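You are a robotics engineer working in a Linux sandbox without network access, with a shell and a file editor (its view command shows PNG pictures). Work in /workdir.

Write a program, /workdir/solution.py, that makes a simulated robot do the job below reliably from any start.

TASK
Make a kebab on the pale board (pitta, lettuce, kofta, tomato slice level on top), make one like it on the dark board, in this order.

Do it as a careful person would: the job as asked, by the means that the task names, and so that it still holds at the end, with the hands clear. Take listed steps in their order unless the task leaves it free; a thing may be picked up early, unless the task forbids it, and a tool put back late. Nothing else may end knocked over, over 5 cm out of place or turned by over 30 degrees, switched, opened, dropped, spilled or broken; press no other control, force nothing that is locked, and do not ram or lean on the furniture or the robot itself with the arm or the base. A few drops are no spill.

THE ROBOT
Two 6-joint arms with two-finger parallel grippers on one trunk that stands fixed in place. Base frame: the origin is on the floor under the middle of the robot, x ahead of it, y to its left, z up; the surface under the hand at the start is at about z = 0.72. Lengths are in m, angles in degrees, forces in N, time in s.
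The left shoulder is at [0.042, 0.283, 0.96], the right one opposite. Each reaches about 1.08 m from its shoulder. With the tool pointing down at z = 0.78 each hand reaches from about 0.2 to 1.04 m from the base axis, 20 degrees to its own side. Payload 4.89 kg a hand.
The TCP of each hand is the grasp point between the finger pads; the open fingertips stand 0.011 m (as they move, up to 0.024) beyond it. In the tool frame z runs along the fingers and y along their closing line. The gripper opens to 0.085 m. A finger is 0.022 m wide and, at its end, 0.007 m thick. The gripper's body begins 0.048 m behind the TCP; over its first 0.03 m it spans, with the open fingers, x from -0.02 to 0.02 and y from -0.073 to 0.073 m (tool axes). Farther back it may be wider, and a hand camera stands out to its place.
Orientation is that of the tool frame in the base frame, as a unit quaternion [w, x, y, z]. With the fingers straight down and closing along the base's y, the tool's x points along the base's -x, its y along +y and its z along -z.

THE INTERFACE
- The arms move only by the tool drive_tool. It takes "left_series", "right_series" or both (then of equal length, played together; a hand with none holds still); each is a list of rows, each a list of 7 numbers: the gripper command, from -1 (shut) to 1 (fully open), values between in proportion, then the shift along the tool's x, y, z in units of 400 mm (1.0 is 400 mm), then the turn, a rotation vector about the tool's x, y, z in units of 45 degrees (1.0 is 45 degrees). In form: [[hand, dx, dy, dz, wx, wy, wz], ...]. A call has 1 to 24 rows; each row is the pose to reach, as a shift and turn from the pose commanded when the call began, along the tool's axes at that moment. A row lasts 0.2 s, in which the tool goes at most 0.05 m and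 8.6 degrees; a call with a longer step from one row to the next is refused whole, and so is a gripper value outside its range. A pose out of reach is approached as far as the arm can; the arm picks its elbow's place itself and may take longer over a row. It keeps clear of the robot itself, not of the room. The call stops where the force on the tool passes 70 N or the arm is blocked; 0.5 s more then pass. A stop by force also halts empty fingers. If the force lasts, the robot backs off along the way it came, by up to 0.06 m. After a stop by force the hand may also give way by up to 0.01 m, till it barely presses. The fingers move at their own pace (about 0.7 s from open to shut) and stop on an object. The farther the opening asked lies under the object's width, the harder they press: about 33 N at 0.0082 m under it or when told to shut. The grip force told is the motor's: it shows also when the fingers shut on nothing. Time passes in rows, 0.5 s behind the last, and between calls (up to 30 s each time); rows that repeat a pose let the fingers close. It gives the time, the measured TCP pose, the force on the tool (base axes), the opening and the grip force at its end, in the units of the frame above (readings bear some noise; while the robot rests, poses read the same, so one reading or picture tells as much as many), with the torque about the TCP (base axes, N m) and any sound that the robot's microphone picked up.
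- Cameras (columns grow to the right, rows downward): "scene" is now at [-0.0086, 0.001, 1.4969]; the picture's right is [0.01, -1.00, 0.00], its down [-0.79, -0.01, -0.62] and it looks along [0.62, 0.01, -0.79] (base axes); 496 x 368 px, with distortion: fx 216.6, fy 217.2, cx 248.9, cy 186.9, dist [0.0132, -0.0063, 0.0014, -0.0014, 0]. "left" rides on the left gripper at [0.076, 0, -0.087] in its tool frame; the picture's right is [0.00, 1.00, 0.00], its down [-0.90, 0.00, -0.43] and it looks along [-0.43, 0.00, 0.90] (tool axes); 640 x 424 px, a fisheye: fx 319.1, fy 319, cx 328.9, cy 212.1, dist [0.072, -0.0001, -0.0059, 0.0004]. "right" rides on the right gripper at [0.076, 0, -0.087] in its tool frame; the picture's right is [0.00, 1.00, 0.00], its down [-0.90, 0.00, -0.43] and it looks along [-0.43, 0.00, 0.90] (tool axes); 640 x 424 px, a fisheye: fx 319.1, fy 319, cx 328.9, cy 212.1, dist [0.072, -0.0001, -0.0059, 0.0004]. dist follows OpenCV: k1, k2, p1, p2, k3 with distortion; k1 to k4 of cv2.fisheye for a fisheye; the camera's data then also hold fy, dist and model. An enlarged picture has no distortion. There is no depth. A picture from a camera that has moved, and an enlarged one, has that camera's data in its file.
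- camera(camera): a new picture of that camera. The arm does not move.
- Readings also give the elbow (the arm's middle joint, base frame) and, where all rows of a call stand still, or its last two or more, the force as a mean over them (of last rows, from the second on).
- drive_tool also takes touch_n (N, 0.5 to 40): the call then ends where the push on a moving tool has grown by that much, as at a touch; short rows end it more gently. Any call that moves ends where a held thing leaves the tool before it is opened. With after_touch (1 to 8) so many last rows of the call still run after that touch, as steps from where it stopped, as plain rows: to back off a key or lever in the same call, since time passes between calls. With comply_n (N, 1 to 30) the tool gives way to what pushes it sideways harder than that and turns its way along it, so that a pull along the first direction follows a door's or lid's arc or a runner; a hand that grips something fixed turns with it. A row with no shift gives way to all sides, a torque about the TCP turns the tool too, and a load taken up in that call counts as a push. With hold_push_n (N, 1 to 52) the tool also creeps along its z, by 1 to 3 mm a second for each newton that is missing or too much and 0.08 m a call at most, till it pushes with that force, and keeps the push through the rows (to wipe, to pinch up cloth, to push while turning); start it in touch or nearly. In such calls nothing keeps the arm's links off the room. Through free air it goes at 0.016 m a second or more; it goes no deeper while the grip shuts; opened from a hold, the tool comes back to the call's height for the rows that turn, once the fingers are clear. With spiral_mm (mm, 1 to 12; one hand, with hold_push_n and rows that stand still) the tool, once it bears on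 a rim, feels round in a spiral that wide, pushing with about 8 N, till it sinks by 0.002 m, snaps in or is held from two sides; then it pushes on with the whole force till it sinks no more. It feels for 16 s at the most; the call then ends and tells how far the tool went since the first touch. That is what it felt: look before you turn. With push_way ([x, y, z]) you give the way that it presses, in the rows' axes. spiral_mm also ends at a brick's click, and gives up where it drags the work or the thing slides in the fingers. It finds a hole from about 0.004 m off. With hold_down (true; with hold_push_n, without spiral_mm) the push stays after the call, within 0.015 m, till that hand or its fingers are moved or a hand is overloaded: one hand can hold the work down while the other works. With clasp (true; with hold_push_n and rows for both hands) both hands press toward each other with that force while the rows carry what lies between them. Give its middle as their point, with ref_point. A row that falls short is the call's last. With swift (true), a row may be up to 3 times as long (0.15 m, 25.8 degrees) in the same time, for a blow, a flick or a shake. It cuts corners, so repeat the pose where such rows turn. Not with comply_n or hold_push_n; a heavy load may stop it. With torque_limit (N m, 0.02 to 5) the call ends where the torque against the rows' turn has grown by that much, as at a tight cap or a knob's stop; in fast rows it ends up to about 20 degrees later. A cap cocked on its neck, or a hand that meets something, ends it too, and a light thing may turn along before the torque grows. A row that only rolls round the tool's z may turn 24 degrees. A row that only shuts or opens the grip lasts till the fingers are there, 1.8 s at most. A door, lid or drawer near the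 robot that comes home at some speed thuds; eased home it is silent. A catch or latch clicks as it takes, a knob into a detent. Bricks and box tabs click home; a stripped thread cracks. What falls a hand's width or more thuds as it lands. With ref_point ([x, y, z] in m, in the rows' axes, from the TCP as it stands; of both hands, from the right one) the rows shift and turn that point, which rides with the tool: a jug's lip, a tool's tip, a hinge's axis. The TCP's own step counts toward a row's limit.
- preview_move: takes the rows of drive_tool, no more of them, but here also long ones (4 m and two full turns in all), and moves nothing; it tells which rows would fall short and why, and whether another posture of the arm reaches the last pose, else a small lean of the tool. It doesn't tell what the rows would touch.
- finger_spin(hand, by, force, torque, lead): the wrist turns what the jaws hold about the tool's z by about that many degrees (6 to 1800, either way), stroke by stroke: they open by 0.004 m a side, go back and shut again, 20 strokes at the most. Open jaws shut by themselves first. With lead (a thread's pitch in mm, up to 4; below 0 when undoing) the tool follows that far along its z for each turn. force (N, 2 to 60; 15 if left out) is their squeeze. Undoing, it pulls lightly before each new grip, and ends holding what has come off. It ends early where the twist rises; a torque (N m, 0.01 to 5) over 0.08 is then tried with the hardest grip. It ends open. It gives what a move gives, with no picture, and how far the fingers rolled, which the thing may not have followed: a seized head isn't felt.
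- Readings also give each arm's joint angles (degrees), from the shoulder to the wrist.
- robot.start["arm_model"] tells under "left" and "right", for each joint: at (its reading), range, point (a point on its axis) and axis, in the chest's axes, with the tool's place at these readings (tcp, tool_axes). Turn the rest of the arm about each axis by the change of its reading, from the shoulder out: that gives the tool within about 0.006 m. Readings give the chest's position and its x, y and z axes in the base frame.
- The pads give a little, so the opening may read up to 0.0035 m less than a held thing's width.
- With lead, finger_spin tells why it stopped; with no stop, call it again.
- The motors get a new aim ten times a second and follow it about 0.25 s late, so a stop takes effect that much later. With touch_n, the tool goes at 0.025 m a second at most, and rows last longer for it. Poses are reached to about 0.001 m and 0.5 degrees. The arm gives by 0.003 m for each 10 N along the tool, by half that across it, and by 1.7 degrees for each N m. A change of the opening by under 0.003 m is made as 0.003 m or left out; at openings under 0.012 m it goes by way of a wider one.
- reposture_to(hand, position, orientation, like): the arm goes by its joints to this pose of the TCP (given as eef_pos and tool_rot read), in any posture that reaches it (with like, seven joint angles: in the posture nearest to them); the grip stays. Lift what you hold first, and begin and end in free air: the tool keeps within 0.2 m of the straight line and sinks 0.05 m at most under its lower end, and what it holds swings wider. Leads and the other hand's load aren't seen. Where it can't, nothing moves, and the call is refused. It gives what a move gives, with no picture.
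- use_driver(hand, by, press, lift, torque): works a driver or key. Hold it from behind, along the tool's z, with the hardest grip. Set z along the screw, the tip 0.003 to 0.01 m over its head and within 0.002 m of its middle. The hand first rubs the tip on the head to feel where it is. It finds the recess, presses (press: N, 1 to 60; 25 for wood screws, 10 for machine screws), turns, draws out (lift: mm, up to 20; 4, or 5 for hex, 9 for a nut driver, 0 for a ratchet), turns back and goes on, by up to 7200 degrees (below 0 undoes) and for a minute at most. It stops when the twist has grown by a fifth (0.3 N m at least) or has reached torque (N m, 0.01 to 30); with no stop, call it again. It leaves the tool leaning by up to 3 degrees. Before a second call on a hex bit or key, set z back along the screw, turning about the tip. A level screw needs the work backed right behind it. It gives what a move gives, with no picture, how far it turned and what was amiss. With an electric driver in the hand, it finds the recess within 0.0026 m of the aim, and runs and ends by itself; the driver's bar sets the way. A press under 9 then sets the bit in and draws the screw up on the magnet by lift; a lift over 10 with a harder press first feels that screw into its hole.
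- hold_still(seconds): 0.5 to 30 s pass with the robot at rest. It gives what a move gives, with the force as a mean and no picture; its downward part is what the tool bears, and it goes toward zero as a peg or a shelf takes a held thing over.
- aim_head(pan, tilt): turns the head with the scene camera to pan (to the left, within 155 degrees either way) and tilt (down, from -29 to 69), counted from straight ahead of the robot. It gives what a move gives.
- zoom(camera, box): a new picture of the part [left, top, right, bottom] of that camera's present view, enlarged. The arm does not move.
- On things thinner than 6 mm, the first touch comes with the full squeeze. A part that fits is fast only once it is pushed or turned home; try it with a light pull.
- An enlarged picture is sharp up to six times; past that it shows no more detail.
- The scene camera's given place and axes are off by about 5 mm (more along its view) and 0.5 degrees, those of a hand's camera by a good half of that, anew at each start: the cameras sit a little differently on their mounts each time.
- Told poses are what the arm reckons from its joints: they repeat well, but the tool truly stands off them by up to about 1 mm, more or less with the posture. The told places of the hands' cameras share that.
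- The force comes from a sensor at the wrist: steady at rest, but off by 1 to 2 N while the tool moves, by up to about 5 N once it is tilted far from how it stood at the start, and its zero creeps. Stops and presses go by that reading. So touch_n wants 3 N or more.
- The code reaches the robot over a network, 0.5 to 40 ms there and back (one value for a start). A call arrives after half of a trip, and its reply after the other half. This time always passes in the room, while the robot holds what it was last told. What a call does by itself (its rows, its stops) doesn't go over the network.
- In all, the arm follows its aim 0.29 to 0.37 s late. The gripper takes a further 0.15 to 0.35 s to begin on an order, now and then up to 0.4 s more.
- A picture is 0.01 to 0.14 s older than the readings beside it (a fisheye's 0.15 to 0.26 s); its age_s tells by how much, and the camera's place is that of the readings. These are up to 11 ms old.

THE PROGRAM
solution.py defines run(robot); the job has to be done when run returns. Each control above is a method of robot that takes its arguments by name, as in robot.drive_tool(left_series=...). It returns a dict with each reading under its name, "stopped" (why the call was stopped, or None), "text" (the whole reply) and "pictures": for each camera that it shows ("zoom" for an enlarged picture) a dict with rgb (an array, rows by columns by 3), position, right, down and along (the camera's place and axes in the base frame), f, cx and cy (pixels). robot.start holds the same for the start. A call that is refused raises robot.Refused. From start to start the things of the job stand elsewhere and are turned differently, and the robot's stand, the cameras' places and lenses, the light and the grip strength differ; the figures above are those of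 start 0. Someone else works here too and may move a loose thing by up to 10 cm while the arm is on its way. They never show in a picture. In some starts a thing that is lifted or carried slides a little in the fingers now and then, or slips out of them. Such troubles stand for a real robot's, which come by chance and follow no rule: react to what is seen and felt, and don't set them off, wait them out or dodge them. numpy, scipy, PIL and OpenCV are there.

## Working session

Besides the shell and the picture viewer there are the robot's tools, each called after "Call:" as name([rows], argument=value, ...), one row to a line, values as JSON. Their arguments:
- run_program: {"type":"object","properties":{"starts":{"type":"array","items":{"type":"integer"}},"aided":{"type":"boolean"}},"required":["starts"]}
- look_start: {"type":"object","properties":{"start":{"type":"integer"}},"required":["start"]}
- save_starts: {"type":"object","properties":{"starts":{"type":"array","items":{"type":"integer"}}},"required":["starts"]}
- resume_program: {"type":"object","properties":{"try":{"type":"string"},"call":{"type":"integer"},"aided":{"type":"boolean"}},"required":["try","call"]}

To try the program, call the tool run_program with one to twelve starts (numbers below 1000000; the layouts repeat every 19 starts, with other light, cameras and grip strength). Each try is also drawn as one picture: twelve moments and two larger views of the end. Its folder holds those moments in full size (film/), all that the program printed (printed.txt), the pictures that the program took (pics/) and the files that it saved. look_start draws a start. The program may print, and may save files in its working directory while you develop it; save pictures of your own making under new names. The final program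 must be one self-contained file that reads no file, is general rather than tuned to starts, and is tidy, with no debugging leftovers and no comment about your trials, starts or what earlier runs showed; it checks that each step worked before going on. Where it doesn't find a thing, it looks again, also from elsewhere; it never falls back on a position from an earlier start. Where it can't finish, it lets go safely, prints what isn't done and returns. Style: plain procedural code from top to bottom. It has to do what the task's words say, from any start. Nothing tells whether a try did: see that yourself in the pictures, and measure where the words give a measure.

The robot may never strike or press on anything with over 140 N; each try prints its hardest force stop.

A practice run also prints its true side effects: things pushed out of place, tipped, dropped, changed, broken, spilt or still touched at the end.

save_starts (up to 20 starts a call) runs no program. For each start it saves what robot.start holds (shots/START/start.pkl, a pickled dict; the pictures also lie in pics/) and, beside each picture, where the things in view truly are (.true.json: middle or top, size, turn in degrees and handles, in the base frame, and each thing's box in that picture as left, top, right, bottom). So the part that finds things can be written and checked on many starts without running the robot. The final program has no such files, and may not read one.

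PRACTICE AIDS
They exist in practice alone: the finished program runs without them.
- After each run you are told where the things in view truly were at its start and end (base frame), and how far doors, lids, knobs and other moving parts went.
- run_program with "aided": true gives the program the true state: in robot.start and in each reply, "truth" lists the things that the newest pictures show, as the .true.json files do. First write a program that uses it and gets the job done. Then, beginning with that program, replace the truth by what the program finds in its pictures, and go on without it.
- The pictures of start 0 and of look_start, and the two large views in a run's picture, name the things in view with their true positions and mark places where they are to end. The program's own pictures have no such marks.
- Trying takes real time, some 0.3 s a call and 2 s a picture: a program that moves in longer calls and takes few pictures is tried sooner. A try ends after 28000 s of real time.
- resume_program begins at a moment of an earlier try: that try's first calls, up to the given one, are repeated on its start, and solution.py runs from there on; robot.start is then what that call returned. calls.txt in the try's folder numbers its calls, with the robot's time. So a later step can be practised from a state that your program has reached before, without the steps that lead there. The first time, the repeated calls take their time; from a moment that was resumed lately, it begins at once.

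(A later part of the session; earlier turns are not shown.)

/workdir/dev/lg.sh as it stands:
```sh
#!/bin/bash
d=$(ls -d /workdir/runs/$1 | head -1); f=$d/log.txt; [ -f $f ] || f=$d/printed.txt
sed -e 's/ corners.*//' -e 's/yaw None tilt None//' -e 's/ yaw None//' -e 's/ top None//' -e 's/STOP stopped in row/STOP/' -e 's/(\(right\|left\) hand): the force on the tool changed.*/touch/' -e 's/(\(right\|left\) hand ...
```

```bash
cd /workdir/dev; cat p4_task.py
```

```text
# ---------------------------------------------------------------- the pitta

def drape_path(board, grip, lean, end):
    """Poses that lay a hanging pitta along a board, far end first, with the hand toward one end of the board."""
    azimuth = board["yaw"] + end + grip["slant"]
    far = board["xy"] + (grip["radius"] - 0.009) * heading(azimuth)
    length = 2 * grip["radius"] - 0.004 - grip["depth"]
    arc = [(0, HANG_Z - top_of(board), 0.1)]
    arc += [(*(length * heading(angle) + (0, 0.006)), 1 - angle / 100) for angle in range(90, -1, -15)]
    return [np.array([*(far - back * heading(azimuth)), top_of(board) + up, wrap(azimuth + grip["turn"]),
                      share * lean, grip["opening"]]) for back, up, share in arc]


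def kebab_behind(cell, xy, azimuth):
    """Whether the gripper's body, leaning back from a place, would stand over a kebab."""
    body = xy - np.outer(np.linspace(0.06, 0.17, 12), heading(azimuth))
    return any(covers(layer, body, 0.03).any() for stack in cell["stacks"].values() for layer in stack[2:])


def plan_drape(cell, hand, board, grip, first=()):
    """The lean and the board's end from which the hand, after the poses "first", can lay the pitta; or None."""
    for lean in np.sign(grip["lean"]) * np.array([40, 26, 14]) if grip["lean"] else [0]:
        for end in sorted((0, 180), key=lambda each: abs(drape_path(board, grip, lean, each)[0][3])):
            path, azimuth = drape_path(board, grip, lean, end), board["yaw"] + end + grip["slant"]
            if abs(path[0][3]) > 150 or abs(lean) > 30 and kebab_behind(cell, path[-1][:2], azimuth):
                continue
            if in_reach(cell, hand, [*first, path[1], path[-1], path[-1] - (*(0.04 * heading(azimuth)), 0, 0, 0, 0)]):
                return lean, end
    return None


def find_overhang(cell, hand, pitta, board):
    """A grip on a part of the pitta's rim that stands free over the table, near one of its ends; or None."""
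    for axis in sorted((pitta["yaw"], pitta["yaw"] + 180), key=lambda each: heading(each)[1]):
        yaw = viewing_yaw(cell, hand, pitta)
        view = look_from(cell, hand, pitta["xy"] - 0.115 * heading(axis) + 0.03 * heading(yaw), CARRY_Z, yaw)
        seen = locate(view, "pitta", pitta["z"], pitta["xy"], 0.03)
        if seen is None or distance(seen["xy"], pitta["xy"]) > 0.02:
            return None
        for slant, (lean, room) in product((0, -8, 8, -16, 16, -24, 24, -32, 32), SCOOPS):
            azimuth = axis + slant
            radius, z = measure_rim((pitta["view"], view), pitta["xy"], azimuth)
            rim = pitta["xy"] - radius * heading(azimuth)
            if z < TABLE_Z + 0.016 or not rim_is_free(view, rim, azimuth, z, room) or kebab_behind(cell, rim, azimuth):
                continue
            side = np.sign(wrap(azimuth))
            grip = {"rim": rim, "z": z, "azimuth": azimuth, "slant": slant, "radius": radius, "depth": SCOOP_DEPTH,
                    "turn": -90 * side, "lean": side * lean, "opening": 0.003}
            outside = scoop_path(grip)[0]
            if plan_drape(cell, hand, board, grip, [raised(outside, CARRY_Z - outside[2]), outside]):
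                return grip
    return None


def scoop_path(grip):
    """Poses that slide the lower finger under the free rim and bring it up as the fingers close."""
    azimuth, lean = grip["azimuth"], grip["lean"]
    outside, under, inside = (grip["rim"] + (grip["depth"] - back) * heading(azimuth) for back in (0.028, 0.003, 0))
    low = max(grip["z"] - 0.016, TABLE_Z + 0.009)
    return [leaning(outside, low, azimuth, lean, 0.046), leaning(under, low, azimuth, lean, 0.046),
            leaning(under, low + 0.009, azimuth, lean, 0.028),
            opened(leaning(inside, TRIVET_Z + 0.004, azimuth, lean, 0), 0.014)]


def scoop_pitta(cell, hand, grip):
    """Takes the free rim by its two faces."""
    outside, under, *closing = scoop_path(grip)
    if not travel(cell, hand, raised(outside, 0.04)):
        return False
    if drive(cell, hand, [outside, under], step=0.005, touch_n=4):
        for pose in closing:
            drive(cell, hand, [pose])
        if squeeze(cell, hand, (0.003, 0.0015), 0.014):
            return True
    drive(cell, hand, [raised(outside, 0.007), raised(outside, 0.05)], step=0.02)
    return False


def choose_gather(cell, hand, pitta, board, failed):
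    """A grip across an end of a flat pitta, or away from the fold of a folded one, unlike those that have failed."""
    if "rim" in pitta:
        sides = np.roll(pitta["rim"], -1, axis=0) - pitta["rim"]
        fold = np.linalg.norm(sides, axis=1).argmax()
        turns = (0, -35, 35, -70, 70, 180)
        away = np.degrees(np.arctan2(*sides[fold][::-1])) + 90
        away += 180 * (heading(away) @ (pitta["xy"] - pitta["rim"][fold]) < 0)
        ends = [(pitta["rim"][np.argmax(pitta["rim"] @ heading(away + turn))], away + turn + 180, abs(turn) / 150)
                for turn in turns]
    else:
        ends = [(pitta["xy"] - SIZES["pitta"][0] * heading(axis), axis, 0)
                for axis in (pitta["yaw"], pitta["yaw"] + 180)]
    ends.sort(key=lambda end: end[2] + sum(np.exp(-distance(end[0], other) / 0.03) for other in failed))
    for rim, azimuth, _ in ends:
        grip = {"rim": rim, "azimuth": azimuth, "slant": 0, "radius": SIZES["pitta"][0], "depth": GATHER_DEPTH,
                "turn": wrist_yaw(cell, hand, azimuth) - azimuth, "lean": 0, "opening": 0.008}
        if plan_drape(cell, hand, board, grip, [upright(rim, CARRY_Z, azimuth + grip["turn"], 0.08)]):
            return grip
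    return None


def gather_pitta(cell, hand, grip):
    """Gathers an end of the pitta up between the fingers and holds it lightly."""
    xy = grip["rim"] + grip["depth"] * heading(grip["azimuth"])
    if not press_on(cell, hand, xy, grip["azimuth"] + grip["turn"], 0.08):
        return False
    low = raised(cell["pose"][hand], 0.001)
    drive(cell, hand, [opened(low, opening) for opening in np.linspace(0.074, 0.02, 10)], touch_n=12)
    return squeeze(cell, hand, (0.008, 0.006, 0.004), 0.02)


def lift_pitta(cell, hand, azimuth):
    """Peels the gripped pitta up until it hangs."""
    start = cell["pose"][hand]
    forward = np.array([*heading(azimuth), 0, 0, 0, 0])
    arc = [raised(start + 0.135 * (1 - cos) * forward, 0.15 * sin) * (1, 1, 1, 1, cos, 1)
           for cos, sin in heading(np.arange(15, 76, 15)).T]
    hanging = upright(start[:2] + 0.09 * forward[:2], HANG_Z, start[3], start[5])
    return drive(cell, hand, arc + [hanging], step=0.03) and holds(cell, hand)


def drape_pitta(cell, hand, grip, stack):
    """Carries the hanging pitta to its board and lays it there. Gives the azimuth along which it lies, or None."""
    grip = dict(grip, opening=cell["pose"][hand][5])
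    plan = plan_drape(cell, hand, stack[0], grip)
    if plan is None:
        return None
    yaw = drape_path(stack[0], grip, *plan)[0][3]
    for _ in range(3):
        above = upright(stack[0]["xy"], HANG_Z, yaw, grip["opening"])
        if not drive(cell, hand, [above], step=0.035) or not holds(cell, hand):
            return None
        if follow_stack(cell, look(cell, hand), stack, 0.15) and distance(stack[0]["xy"], above[:2]) < 0.04:
            break
    lean, end = plan_drape(cell, hand, stack[0], grip) or plan
    path = drape_path(stack[0], grip, lean, end)
    if drive(cell, hand, path[:1], step=0.03) and drive(cell, hand, path[1:], step=0.02):
        return stack[0]["yaw"] + end + grip["slant"]
    return None


def leave_pitta(cell, hand, grip, azimuth):
    """Opens the fingers and draws them out from the laid pitta."""
    low = cell["pose"][hand]
    if grip["lean"]:
        drive(cell, hand, [leaning(low[:2], low[2], azimuth, low[4], 0.022)])
        drive(cell, hand, [leaning(low[:2] - 0.04 * heading(azimuth), low[2] + 0.004, azimuth, low[4], 0.022)], step=0.01)
    else:
        drive(cell, hand, [opened(low, opening) for opening in np.linspace(0.02, 0.08, 5)])
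    pose = cell["pose"][hand]
    drive(cell, hand, [upright(pose[:2], pose[2] + 0.045, pose[3], pose[5])])


def strip_pitta(cell, hand, azimuth):
    """Holds the laid pitta down with the other hand, and pulls the fingers out of it along their length."""
    other, low = other_hand(hand), opened(cell["pose"][hand], 0.03)
    xy = low[:2] + (0.12 - 0.0015 * abs(low[4])) * heading(azimuth)
    if press_on(cell, other, xy, wrist_yaw(cell, other, azimuth), 0.03):
        set_opening(cell, other, 0.03, hold_push_n=6, hold_down=True)
    drive(cell, hand, [low, low - (*(0.09 * tool_frame(low)[1][:, 2]), 0, 0, 0)], step=0.008)
    park(cell, other)
    drive(cell, hand, [cell["pose"][hand] * (1, 1, 1, 1, 0, 1)])


def clings(cell, hand, board):
    """Whether the pitta that was let go seems to hang on to the fingers instead of lying flat."""
    view = look(cell, hand)
    pitta = spot(cell, view, "pitta", board["xy"], 0.06)
    return (pitta is None or "rim" in pitta) and bread_on_fingers(view, cell["pose"][hand])


def lay_pitta(cell, hand, grip, stack):
    """Lifts the gripped pitta, lays it on its board and lets go; again, if it clings to the fingers."""
    azimuth = grip["azimuth"]
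    for again in range(4):
        if not lift_pitta(cell, hand, azimuth):
            return False
        if again and not bread_on_fingers(look(cell, hand), cell["pose"][hand]):
            set_opening(cell, hand, 0.03)
            return True
        azimuth = drape_pitta(cell, hand, grip, stack)
        if azimuth is None:
            return False
        if again:
            strip_pitta(cell, hand, azimuth)
        else:
            leave_pitta(cell, hand, grip, azimuth)
        if not clings(cell, hand, stack[0]):
            return True
        set_opening(cell, hand, 0)
    return False


def slide_pitta(cell, hand, pitta, board):
    """Presses lightly on a pitta that lies flat on its board and slides it to the middle."""
    way = board["xy"] - pitta["xy"]
    lead = way / max(np.linalg.norm(way), 0.01)
    if press_on(cell, hand, pitta["xy"] + 0.02 * lead, viewing_yaw(cell, hand, pitta), 0.06):
        shift = (*(way + 0.005 * lead), -0.0005, wrap(board["yaw"] - pitta["yaw"], 180), 0, 0)
        drive(cell, hand, [cell["pose"][hand] + shift], step=0.005, touch_n=8)
    drive(cell, hand, [raised(cell["pose"][hand], 0.04)])


def move_pitta(cell, hand, pitta, stack, failed):
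    """Tries to bring a pitta onto the middle of a board. Gives where it should be now."""
    board = stack[0]
    laid = dict(pitta, xy=board["xy"], yaw=board["yaw"], z=top_of(board))
    if "rim" not in pitta and covers(board, pitta["xy"], -0.01):
        slide_pitta(cell, hand, pitta, board)
        return laid
    grip = find_overhang(cell, hand, pitta, board) if pitta["z"] == TRIVET_Z else None
    if grip is None and (pitta["z"] != TRIVET_Z or len(failed) > 1) or len(failed) > 4:
        grip = choose_gather(cell, hand, pitta, board, failed)
    failed.append(grip["rim"] if grip else pitta["xy"])
    if grip is None or not (scoop_pitta if grip["lean"] else gather_pitta)(cell, hand, grip):
        return pitta
    if lay_pitta(cell, hand, grip, stack):
        return dict(laid, xy=stack[0]["xy"], yaw=stack[0]["yaw"])
    put_down(cell, hand)
    return dict(pitta, xy=cell["pose"][hand][:2])


# ---------------------------------------------------------------- the fillings

def choose_grip(thing, failed):
    """The grip with the most room for the fingers, and unlike those that have failed."""
    taken = clutter(thing["view"], thing)
    footprint = np.stack(np.meshgrid(np.linspace(-0.011, 0.011, 12), np.linspace(-0.001, 0.0085, 11))).reshape(2, -1)
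    grips = []
    for along, turn, width, drawback in GRIPS[thing["kind"]]:
        frame = {"xy": point_on(thing, along, 0), "yaw": thing["yaw"] + turn}
        for left, right in product(np.minimum(width + np.array([0.008, 0.012, 0.016]), FULL_OPENING) / 2, repeat=2):
            pads = np.array([point_on(frame, 0, left), point_on(frame, 0, -right)])
            cost = drawback + 15 * abs(left - right) - 10 * (left + right - width)
            for side, gap in ((1, left), (-1, right)):
                cost += taken(point_on(frame, footprint[0, :, None], side * (gap + footprint[1, :, None])))
            cost += sum(np.exp(-distance(pads, other) / 0.008) for other in failed)
            grips.append({"cost": cost, "along": along, "turn": turn, "width": width, "pads": pads,
                          "across": (left - right) / 2, "opening": left + right})
    return min(grips, key=lambda grip: grip["cost"])


def grip_pose(cell, hand, thing, grip, height):
    yaw = thing["yaw"] + grip["turn"]
    xy = point_on(thing, grip["along"], 0) + grip["across"] * heading(yaw + 90)
    return upright(xy, thing["z"] + height, wrist_yaw(cell, hand, yaw), grip["opening"])


def pick_filling(cell, hand, thing, grip, leeway):
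    """Grips a filling lightly from above. Gives it as it lies between the fingers, or None.

    The fingers feel their way down, and may be stopped higher than the filling's underside by the leeway.
    If a finger lands on the tray's rim, it pushes the filling away from there for the next try.
    """
    give, deeper, height = SQUEEZES[thing["kind"]]
    travel(cell, hand, grip_pose(cell, hand, thing, grip, 0.04))
    seen = spot(cell, look(cell, hand), thing["kind"], thing["xy"], 0.03)
    if seen is None or distance(seen["xy"], thing["xy"]) > 0.012:
        return None
    seen["yaw"] = thing["yaw"] + wrap(seen["yaw"] - thing["yaw"], 180)
    over = grip_pose(cell, hand, seen, grip, 0.022)
    if not travel(cell, hand, over):
        return None
    touched = not drive(cell, hand, [raised(over, -0.03)], step=0.003, touch_n=3)
    floor = cell["pose"][hand][2] if touched else seen["z"]
    if floor > seen["z"] + height + leeway:
        if floor < seen["z"] + 0.011:
            low = raised(cell["pose"][hand], 0.001)
            drive(cell, hand, [low, low + (*(0.014 * inward(thing, over[3])), 0, 0, 0, 0)], step=0.004, touch_n=6)
        drive(cell, hand, [raised(cell["pose"][hand], 0.025)])
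        return None
    underside, first = min(floor, seen["z"] + 0.002), grip["width"] - give
    tips = max(floor + 0.001, underside + height) + finger_reach(first - deeper) - finger_reach(grip["opening"])
    drive(cell, hand, [raised(over, tips - over[2])])
    if squeeze(cell, hand, first - deeper * np.arange(5), grip["opening"]):
        return dict(seen, xy=seen["xy"] + over[:2] - point_on(seen, grip["along"], 0), z=underside)
    return None


def approach_stack(cell, hand, thing, stack):
    """Carries a filling to the side of a stack and finds the stack again. Gives the view, or None."""
    start = cell["pose"][hand]
    for side, z in ((1, CARRY_Z), (1, CARRY_Z + 0.06), (-1, CARRY_Z + 0.12), (1, CARRY_Z + 0.03), (-1, CARRY_Z)):
        top = stack[-1]
        yaw = wrist_yaw(cell, hand, top["yaw"])
        aside = heading(yaw + 90) * (0.08 if thing["kind"] == "tomato" else 0.125)
        aside *= side if aside @ (start[:2] - top["xy"]) > 0 else -side
        view = look_from(cell, hand, top["xy"] + aside + 0.03 * heading(yaw), z, yaw, start[5])
        if not holds(cell, hand):
            return None
        if follow_stack(cell, view, stack, 0.15) and distance(stack[-1]["xy"], top["xy"]) < 0.03:
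            return view
    return None


def lay_filling(cell, hand, thing, grip, stack):
    """Carries the gripped filling to a stack, sets it on the middle of the top layer and lets go."""
    start = cell["pose"][hand]
    view = approach_stack(cell, hand, thing, stack)
    if view is None:
        return False
    beside, below = cell["pose"][hand], stack[-1]
    held = carried(thing, place_of(start), place_of(beside))
    held = slid(view, held) or held
    turn = wrap(below["yaw"] - (beside[3] if held["kind"] == "tomato" else held["yaw"]), 180)
    goal = carried(place_of(beside), held, {"xy": below["xy"], "z": top_of(below) + 0.001, "yaw": held["yaw"] + turn})
    down = upright(goal["xy"], goal["z"], goal["yaw"], start[5])
    if not travel(cell, hand, raised(down, 0.022)) or not holds(cell, hand):
        return False
    drive(cell, hand, [down], step=0.004, touch_n=3)
    set_opening(cell, hand, min(grip["width"] + 0.011, FULL_OPENING))
    drive(cell, hand, [raised(cell["pose"][hand], 0.03)], step=0.015)
    return True


def slid(view, held):
    """A held filling as it now lies, if it is clearly seen to have slid in the fingers; else None."""
    seen = locate(view, held["kind"], held["z"], held["xy"], 0.03)
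    if seen is None or seen["fit"] < 0.45:
        return None
    turned = held["kind"] != "tomato" and abs(wrap(seen["yaw"] - held["yaw"], 180)) > 6
    return seen if turned or distance(seen["xy"], held["xy"]) > 0.007 else None


def move_filling(cell, hand, thing, stack, failed):
    """Tries to bring a filling onto a stack. Gives where it should be now."""
    grip = choose_grip(thing, failed)
    gripped = pick_filling(cell, hand, thing, grip, 0.004 + 0.001 * len(failed))
    if gripped is None:
        failed.append(grip["pads"])
        return thing
    picked_at = cell["pose"][hand]
    if lay_filling(cell, hand, gripped, grip, stack):
        return dict(thing, xy=stack[-1]["xy"], yaw=stack[-1]["yaw"], z=top_of(stack[-1]))
    if holds(cell, hand):
        travel(cell, hand, raised(picked_at, 0.02))
        put_down(cell, hand)
    return dict(thing, xy=cell["pose"][hand][:2], yaw=cell["pose"][hand][3])


# ---------------------------------------------------------------- the job

def lies_right(thing, below, slack):
    """Whether a layer lies flat on the middle of the one below, and along it."""
    centred = np.all(np.abs(offset_from(below, thing["xy"])) <= slack * np.array(TOLERANCE[thing["kind"]]))
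    aligned = thing["kind"] == "tomato" or abs(wrap(thing["yaw"] - below["yaw"], 180)) < 20 * slack
    return centred and aligned and "rim" not in thing


def add_layer(cell, kind, stack):
    """Puts one ingredient on a stack, until it is seen to lie right there."""
    stock = cell["stock"][kind]
    thing, failed = stock.pop(0) if stock else None, []
    for attempt in range(ATTEMPTS + 1):
        thing = thing or search(cell, kind) or (stock.pop(0) if stock else None)
        if thing is None:
            return False
        hand = choose_hand(cell, thing, stack[-1])
        thing = inspect(cell, hand, thing)
        if thing and lies_right(thing, stack[-1], max(1, 0.8 + attempt / ATTEMPTS)):
            stack.append(thing)
            return True
        if thing and attempt < ATTEMPTS:
            thing = (move_pitta if kind == "pitta" else move_filling)(cell, hand, thing, stack, failed)
    return False


def make_kebabs(cell):
    """Gives what is not done, or None."""
    survey(cell)
    for board in BOARDS:
        stack = cell["stacks"][board]
        if not stack:
            return f"the {board} was not found"
        for kind in LAYERS:
            if not add_layer(cell, kind, stack):
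                return f"the kebab on the {board} lacks its {kind} and all that comes after it"
    return None


def run(robot):
    start = robot.start
    cell = {"robot": robot, "reading": start, "axis": {}, "pose": {}, "frame": {}, "mount": {},
            "stock": {}, "stacks": {}}
    for hand in PARKED:
        cell["axis"][hand] = np.add(start["chest position"], start["arm_model"][hand]["point"][0])[:2]
        cell["pose"][hand] = upright((0, 0), 0, 0, FULL_OPENING)
        adopt_reading(cell, hand)
        cell["mount"][hand] = mount_error(start, hand)
    try:
        undone = make_kebabs(cell)
    except robot.Refused as refusal:
        undone = f"the kebabs are unfinished, as the robot refused a call ({refusal})"
    for hand in PARKED:
        put_down(cell, hand)
        park(cell, hand)
    print("Both kebabs are made." if undone is None else f"Not done: {undone}.")
```

```bash
cd /workdir/dev; cat hooks.py; cat e28.py; cat sm.py; cat rg.sh; ls /workdir/runs | tail -8; ./rg.sh 041_start19 1 60 70
```

```text
# ================= development hooks =================
import time as _time, pickle as _pickle
_D = {"truth": [], "n": 0, "t": 0}
_K = {'warm pitta': 'pitta', 'cos lettuce leaf': 'lettuce', 'lamb kofta': 'kofta', 'tomato slice': 'tomato'}
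np.set_printoptions(precision=4, suppress=True, linewidth=200)
_print = print
_LOG = open("log.txt", "w", buffering=1)
def print(*a, **k):
    _print(*a, file=_LOG)
    if a and str(a[0]).startswith(("Both", "Not done")): _print(*a)
def _note(r):
    T = r.get("truth")
    if isinstance(T, dict): T = T.get("things")
    if not T: return
    _D["now"] = T
    old = _D["truth"]
    for t in T:
        same = [o for o in old if o["name"] == t["name"]]
        o = min(same, key=lambda o: distance(o["centre"], t["centre"])) if same else None
        if o is None or distance(o["centre"], t["centre"]) > 0.004:
            print(f"      TRUTH t={r.get('t')} {t['name']} {t['centre']} yaw {t.get('yaw')} tilt {t.get('tilt')} top {t.get('top_z')}" + (f" corners {t['corners']}" if 'corners' in t and o else ""))
            old.append(t)
class _Robot:
    def __init__(s, robot): s._r = robot; s.start = robot.start; s.Refused = robot.Refused
    def __getattr__(s, name):
        def call(**kw):
            r = getattr(s._r, name)(**kw); _D["n"] += 1; _D["t"] = r.get("t", _D["t"])
            if name == "drive_tool":
                h = "left" if "left_series" in kw else "right"
                print(f"  #{_D['n']} t={r['t']} {h[0]} rows {len(kw[h+'_series'])} p {r[h+'_eef_pos']} F {r[h+'_force']} w {r[h+'_width']} gf {r[h+'_grip_force']}", {k: v for k, v in kw.items() if 'series' not in k} or "", "STOP " + r["stopped"][:110] if r["stopped"] else "", "SOUND " + str(r.get("sound")) if r.get("sound") else "")
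            elif name == "preview_move":
                _D["n"] += 0
                if "would fall short" in r["text"]: print(f"  #{_D['n']} preview", r["text"][:160].replace("\n", " "))
            else:
                print(f"  #{_D['n']} t={r.get('t')} {name} {kw}")
            _note(r)
            return r
        return call
def _wrap(name, show=None):
    f = globals()[name]
    def g(*a, **k):
        r = f(*a, **k)
        print(f" {name}:", show(a, r) if show else r)
        return r
    globals()[name] = g
def _thing(a, r):
    if r and "rim" in r: return f"HEAP {r['xy']} area {r['area']:.4f}"
    if r is None: return "None"
    s = f"{r['kind']} {r['xy']} yaw {r['yaw']:.0f} z {r['z']:.4f} fit {r['fit']:.2f}"
    T = [t for t in _D.get("now", []) if _K.get(t["name"], t["name"]) == r["kind"]]
    if T:
        t = min(T, key=lambda t: distance(t["centre"][:2], r["xy"]))
        s += f" | err {((r['xy'] - t['centre'][:2]) * 1000).round(1)} true z {t['centre'][2]} yaw {t.get('yaw')}"
    return s
_wrap("choose_grip", lambda a, r: {k: np.round(v, 3).tolist() for k, v in r.items() if k != "pads"})
_classify = classify
def classify(picture, mask=1):
    _D["k"] = _D.get("k", 0) + 1
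    _pickle.dump({"picture": {k: v for k, v in picture.items() if k != "rgb"}, "png": cv2.imencode(".png", picture["rgb"])[1], "mask": None if np.isscalar(mask) else np.packbits(mask), "truth": _D.get("now"), "n": _D["n"]}, open(f"view{_D['n']:03d}.pkl", "wb"))
    return _classify(picture, mask)
for _n in ("spot", "inspect", "search", "pick_filling", "slid"): _wrap(_n, _thing)
for _n in ("measure_rim", "find_overhang", "plan_drape", "choose_hand", "lies_right", "add_layer", "mount_error", "scoop_pitta", "gather_pitta", "clings", "bread_on_fingers", "slide_pitta", "strip_pitta"): _wrap(_n)
_wrap("follow_stack", lambda a, r: f"{r} " + _thing(a, a[2][-1]))
_wrap("survey", lambda a, r: "\n   ".join([""] + [_thing(a, t) for v in [*a[0]["stock"].values(), *a[0]["stacks"].values()] for t in v]))
_run = run
def run(robot):
    _note(robot.start); t0 = _time.time()
    _run(_Robot(robot)); print("real", t0, _time.time() - t0, "robot", _D["t"])
_wrap("choose_gather", lambda a, r: r and f"{r['rim']} az {r['azimuth']:.0f}")
_wrap("squeeze"); _wrap("lift_pitta"); _wrap("approach_stack", lambda a, r: r is not None)

def run(robot):
    start = robot.start; _note(start); R = _Robot(robot)
    cell = {"robot": R, "reading": start, "axis": {}, "pose": {}, "frame": {}, "mount": {}, "stock": {"pitta": []}, "stacks": {}}
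    for hand in PARKED:
        cell["pose"][hand] = upright((0, 0), 0, 0, start[hand + "_width"]); adopt_reading(cell, hand)
        cell["axis"][hand] = np.array([0.06, 0.42 if hand == "left" else -0.42]); cell["mount"][hand] = np.zeros(3)
    T = start["truth"]; T = T["things"] if isinstance(T, dict) else T; here = cell["pose"]["left"][:2]
    P = sorted([t for t in T if t["name"] == "warm pitta"], key=lambda t: distance(t["centre"][:2], here))
    B = min([t for t in T if "board" in t["name"]], key=lambda t: distance(t["centre"][:2], here))
    mk = lambda k, t, z: {"kind": k, "xy": np.array(t["centre"][:2]), "yaw": t.get("yaw") or 0, "z": z}
    stack = cell["stacks"][B["name"]] = [mk(B["name"], B, TABLE_Z)]
    cell["stock"]["pitta"] = [mk("pitta", P[0], 0.738)]
    if len(P) > 1: cell["stacks"]["x"] = [dict(stack[0], xy=np.array([2., 2.])), mk("pitta", P[1], 0.738)]
    globals()["ATTEMPTS"] = 6
    print("Both" if add_layer(cell, "pitta", stack) else "Not done")
import re,glob,sys,os
for d in sorted(glob.glob('/workdir/runs/'+sys.argv[1]),key=lambda d:(d.split('_start')[0],int(d.split('start')[-1]))):
    L=open(d+'/log.txt').read().split('\n'); out=[]; cur=''; gf=w=None; n=0; prev=''
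    for l in L:
        m=re.match(r'\s+#(\d+) t=([\d.]+) ([lr]) rows.* w ([\d.]+) gf ([\d.]+)',l)
        if m:
            n=m[1]; w,gf=m[4],m[5]
            if 'held thing left' in l: cur+=f' LOST#{n}'
            elif 'STOP' in l and 'force on the tool changed' not in l: cur+=f' STOP#{n}'
            if 'SOUND' in l: cur+=f' SOUND#{n}'
        elif l.startswith(' squeeze:'): cur+=f" {gf}N" if 'True' in l else f' nogrip#{n}'
        elif l.startswith((' scoop_pitta: False',' gather_pitta: False',' pick_filling: None')): cur+=f' miss#{n}'
        elif l.startswith(' gather_pitta: True'): cur+='(gather)'
        elif l.startswith(' inspect: HEAP'): cur+=f' heap#{n}'
        elif l.startswith(' inspect: None'): cur+=f' gone#{n}'
        elif l.startswith(' search:'): cur+=' search'+('0' if 'None' in l else '')
        elif l.startswith(' find_overhang: None'): cur+=' noover'
        elif l.startswith(' follow_stack: False'): cur+=f' nostack#{n}'
        elif l.startswith(' slid:') and 'None' not in l: cur+=' slid'
        elif l.startswith(' clings: True'): cur+=f' CLING#{n}'
        elif l.startswith(' slide_pitta'): cur+=' slide'
        elif l.startswith(' lift_pitta: False'): cur+=f' liftfail#{n}'
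        elif l.startswith(' approach_stack: False'): cur+=f' carryfail#{n}'
        elif l.startswith(' add_layer'): out.append(cur.strip()); cur=''
        elif l.startswith(('Not done','Traceback')): cur+=' '+l[:60]
        elif l.startswith('real'): cur+=' t='+l.split()[-1]
    print(d[14:],' | '.join(out+[cur.strip()]))
#!/bin/bash
# rg.sh RUN from to : condensed log between call numbers
./lg.sh $1 | grep -v "TRUTH t=None" | sed -e 's/warm pitta/pitta/' -e 's/TRUTH t=[0-9.]* /T /' -e 's/ t=[0-9.]*//' -e 's/array//' | awk -v a=$2 -v b=$3 '{ if (match($0,/^ #[0-9]+/)) n=substr($0,3,RLENGTH-2)+0; if (n>=a && n<=b) print }' | grep -v "^ inspect: [plkt]\|lift_pitta: True\|scoop_pitta: True" | head -${4:-45}
035_start35
035_start36
036_start25
037_start20
038_start19
039_start36
040_start20
041_start19
 #1 l x3 p [0.5337, -0.0866, 0.8897] w 0.0851 gf 0.0 
 spot: HEAP [ 0.5266 -0.0583] area 0.0105
 inspect: HEAP [ 0.5266 -0.0583] area 0.0105
 choose_gather: [ 0.472 -0.032] az 307
 #4 l x6 p [0.4868, -0.0521, 0.7883] w 0.0804 gf 0.1 
 #5 l x20 p [0.4875, -0.0523, 0.753] w 0.0804 gf 0.6 STOP 14 touch
 #6 l x10 p [0.4875, -0.0522, 0.7652] w 0.0185 gf 0.7 {touch_n: 12} 
 T pitta [0.527, -0.06, 0.744] top 0.758
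 #7 l x1 p [0.4878, -0.0524, 0.7666] w 0.0 gf 1.1 
 #8 l x1 p [0.4875, -0.0523, 0.7674] w 0.0199 gf 0.0 
 T pitta [0.53, -0.057, 0.745] top 0.758
 #9 l x1 p [0.4874, -0.0523, 0.7677] w 0.0017 gf 0.3 
 #10 l x1 p [0.4874, -0.0524, 0.7677] w 0.0199 gf 0.0 
 #11 l x1 p [0.4874, -0.0523, 0.7677] w 0.0039 gf 0.0 
 #12 l x1 p [0.4874, -0.0524, 0.7677] w 0.0199 gf 0.1 
 gather_pitta: False
 #13 l x5 p [0.5363, -0.0873, 0.8907] w 0.0851 gf 0.1 
 spot: HEAP [ 0.5294 -0.0608] area 0.0088
 inspect: HEAP [ 0.5294 -0.0608] area 0.0088
 choose_gather: [ 0.5886 -0.0263] az 252
 #16 l x21 p [0.5807, -0.0509, 0.7879] w 0.0804 gf 0.0 
 #17 l x20 p [0.5804, -0.0509, 0.7527] w 0.0809 gf 0.6 STOP 14 touch
 #18 l x10 p [0.581, -0.05, 0.765] w 0.0188 gf 1.0 {touch_n: 12} 
 T pitta [0.546, -0.061, 0.744] top 0.759
 #19 l x1 p [0.581, -0.0511, 0.7654] w 0.0056 gf 4.8 
 T pitta [0.55, -0.062, 0.745] top 0.76
 gather_pitta: True
 #20 l x13 p [0.5648, -0.0984, 0.8802] w 0.0081 gf 0.4 STOP 7 LOST
 T pitta [0.56, -0.107, 0.805] top 0.872
 lift_pitta: False
 #21 l x18 p [0.5797, -0.1237, 0.8906] w 0.0851 gf 0.1 
 T pitta [0.615, -0.134, 0.728] top 0.756
 spot: None
 #23 l x3 p [0.5799, -0.1242, 0.9908] w 0.0851 gf 0.0 
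 spot: None
 inspect: None
 #25 l x16 p [0.4498, 0.5595, 1.0109] w 0.0851 gf 0.1 
 T slatted trivet [0.524, 0.403, 0.734] yaw -83.0 tilt 0
 spot: HEAP [ 0.6243 -0.1492] area 0.0060
 search: HEAP [ 0.6243 -0.1492] area 0.0060
 #28 l x18 p [0.6419, -0.1743, 0.8913] w 0.0851 gf 0.1 
 spot: None
 #30 l x3 p [0.6422, -0.1736, 0.9905] w 0.0851 gf 0.0 
 spot: None
 inspect: None
 #32 l x17 p [0.4502, 0.5593, 1.0112] w 0.0851 gf 0.0 
 spot: HEAP [ 0.6252 -0.1493] area 0.0058
 search: HEAP [ 0.6252 -0.1493] area 0.0058
 #35 l x18 p [0.6436, -0.1729, 0.891] w 0.0851 gf 0.1 
 spot: None
 #37 l x3 p [0.6435, -0.1729, 0.9905] w 0.0851 gf 0.1 
 spot: None
 inspect: None
 #39 l x17 p [0.4503, 0.5598, 1.0105] w 0.0851 gf 0.0 
 spot: HEAP [ 0.6254 -0.149 ] area 0.0059
 search: HEAP [ 0.6254 -0.149 ] area 0.0059
 #42 l x18 p [0.6432, -0.173, 0.8913] w 0.0851 gf 0.1 
 spot: None
 #44 l x3 p [0.6442, -0.173, 0.9911] w 0.0851 gf 0.1 
 spot: None
 inspect: None
 #46 l x17 p [0.4503, 0.5595, 1.011] w 0.0851 gf 0.1 
 spot: HEAP [ 0.6251 -0.1493] area 0.0058
 search: HEAP [ 0.6251 -0.1493] area 0.0058
 #49 l x18 p [0.6433, -0.1732, 0.8911] w 0.0851 gf 0.0 
 spot: None
 #51 l x3 p [0.6436, -0.1727, 0.9912] w 0.0851 gf 0.2 
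 spot: None
 inspect: None
 add_layer: False
```

```bash
cd /workdir/dev; mkdir -p v5; cp p1_head.py p2_see.py p3_move.py p4_task.py v5/; ./build.sh hooks.py; cat lg.sh
```

```text
1122 /workdir/solution.py
#!/bin/bash
d=$(ls -d /workdir/runs/$1 | head -1); f=$d/log.txt; [ -f $f ] || f=$d/printed.txt
sed -e 's/ corners.*//' -e 's/yaw None tilt None//' -e 's/ yaw None//' -e 's/ top None//' -e 's/STOP stopped in row/STOP/' -e 's/(\(right\|left\) hand): the force on the tool changed.*/touch/' -e 's/(\(right\|left\) hand): the held thing left.*/LOST/' -e 's/np.float64//g' -e 's/0000000[0-9]*//g' -e "s/{'touch_n': .}//" -e 's/ rows / x/' -e 's/cos lettuce //' -e 's/true z/tz/' -e "s/'//g" -e 's/  */ /g' $f | sed -e "s/ F \[[^]]*\]//" | grep -v "plan_drape\|squeeze:\|camera\|^\.\.\.\.\|choose_hand\|lies_right: False" | cut -c1-170
```

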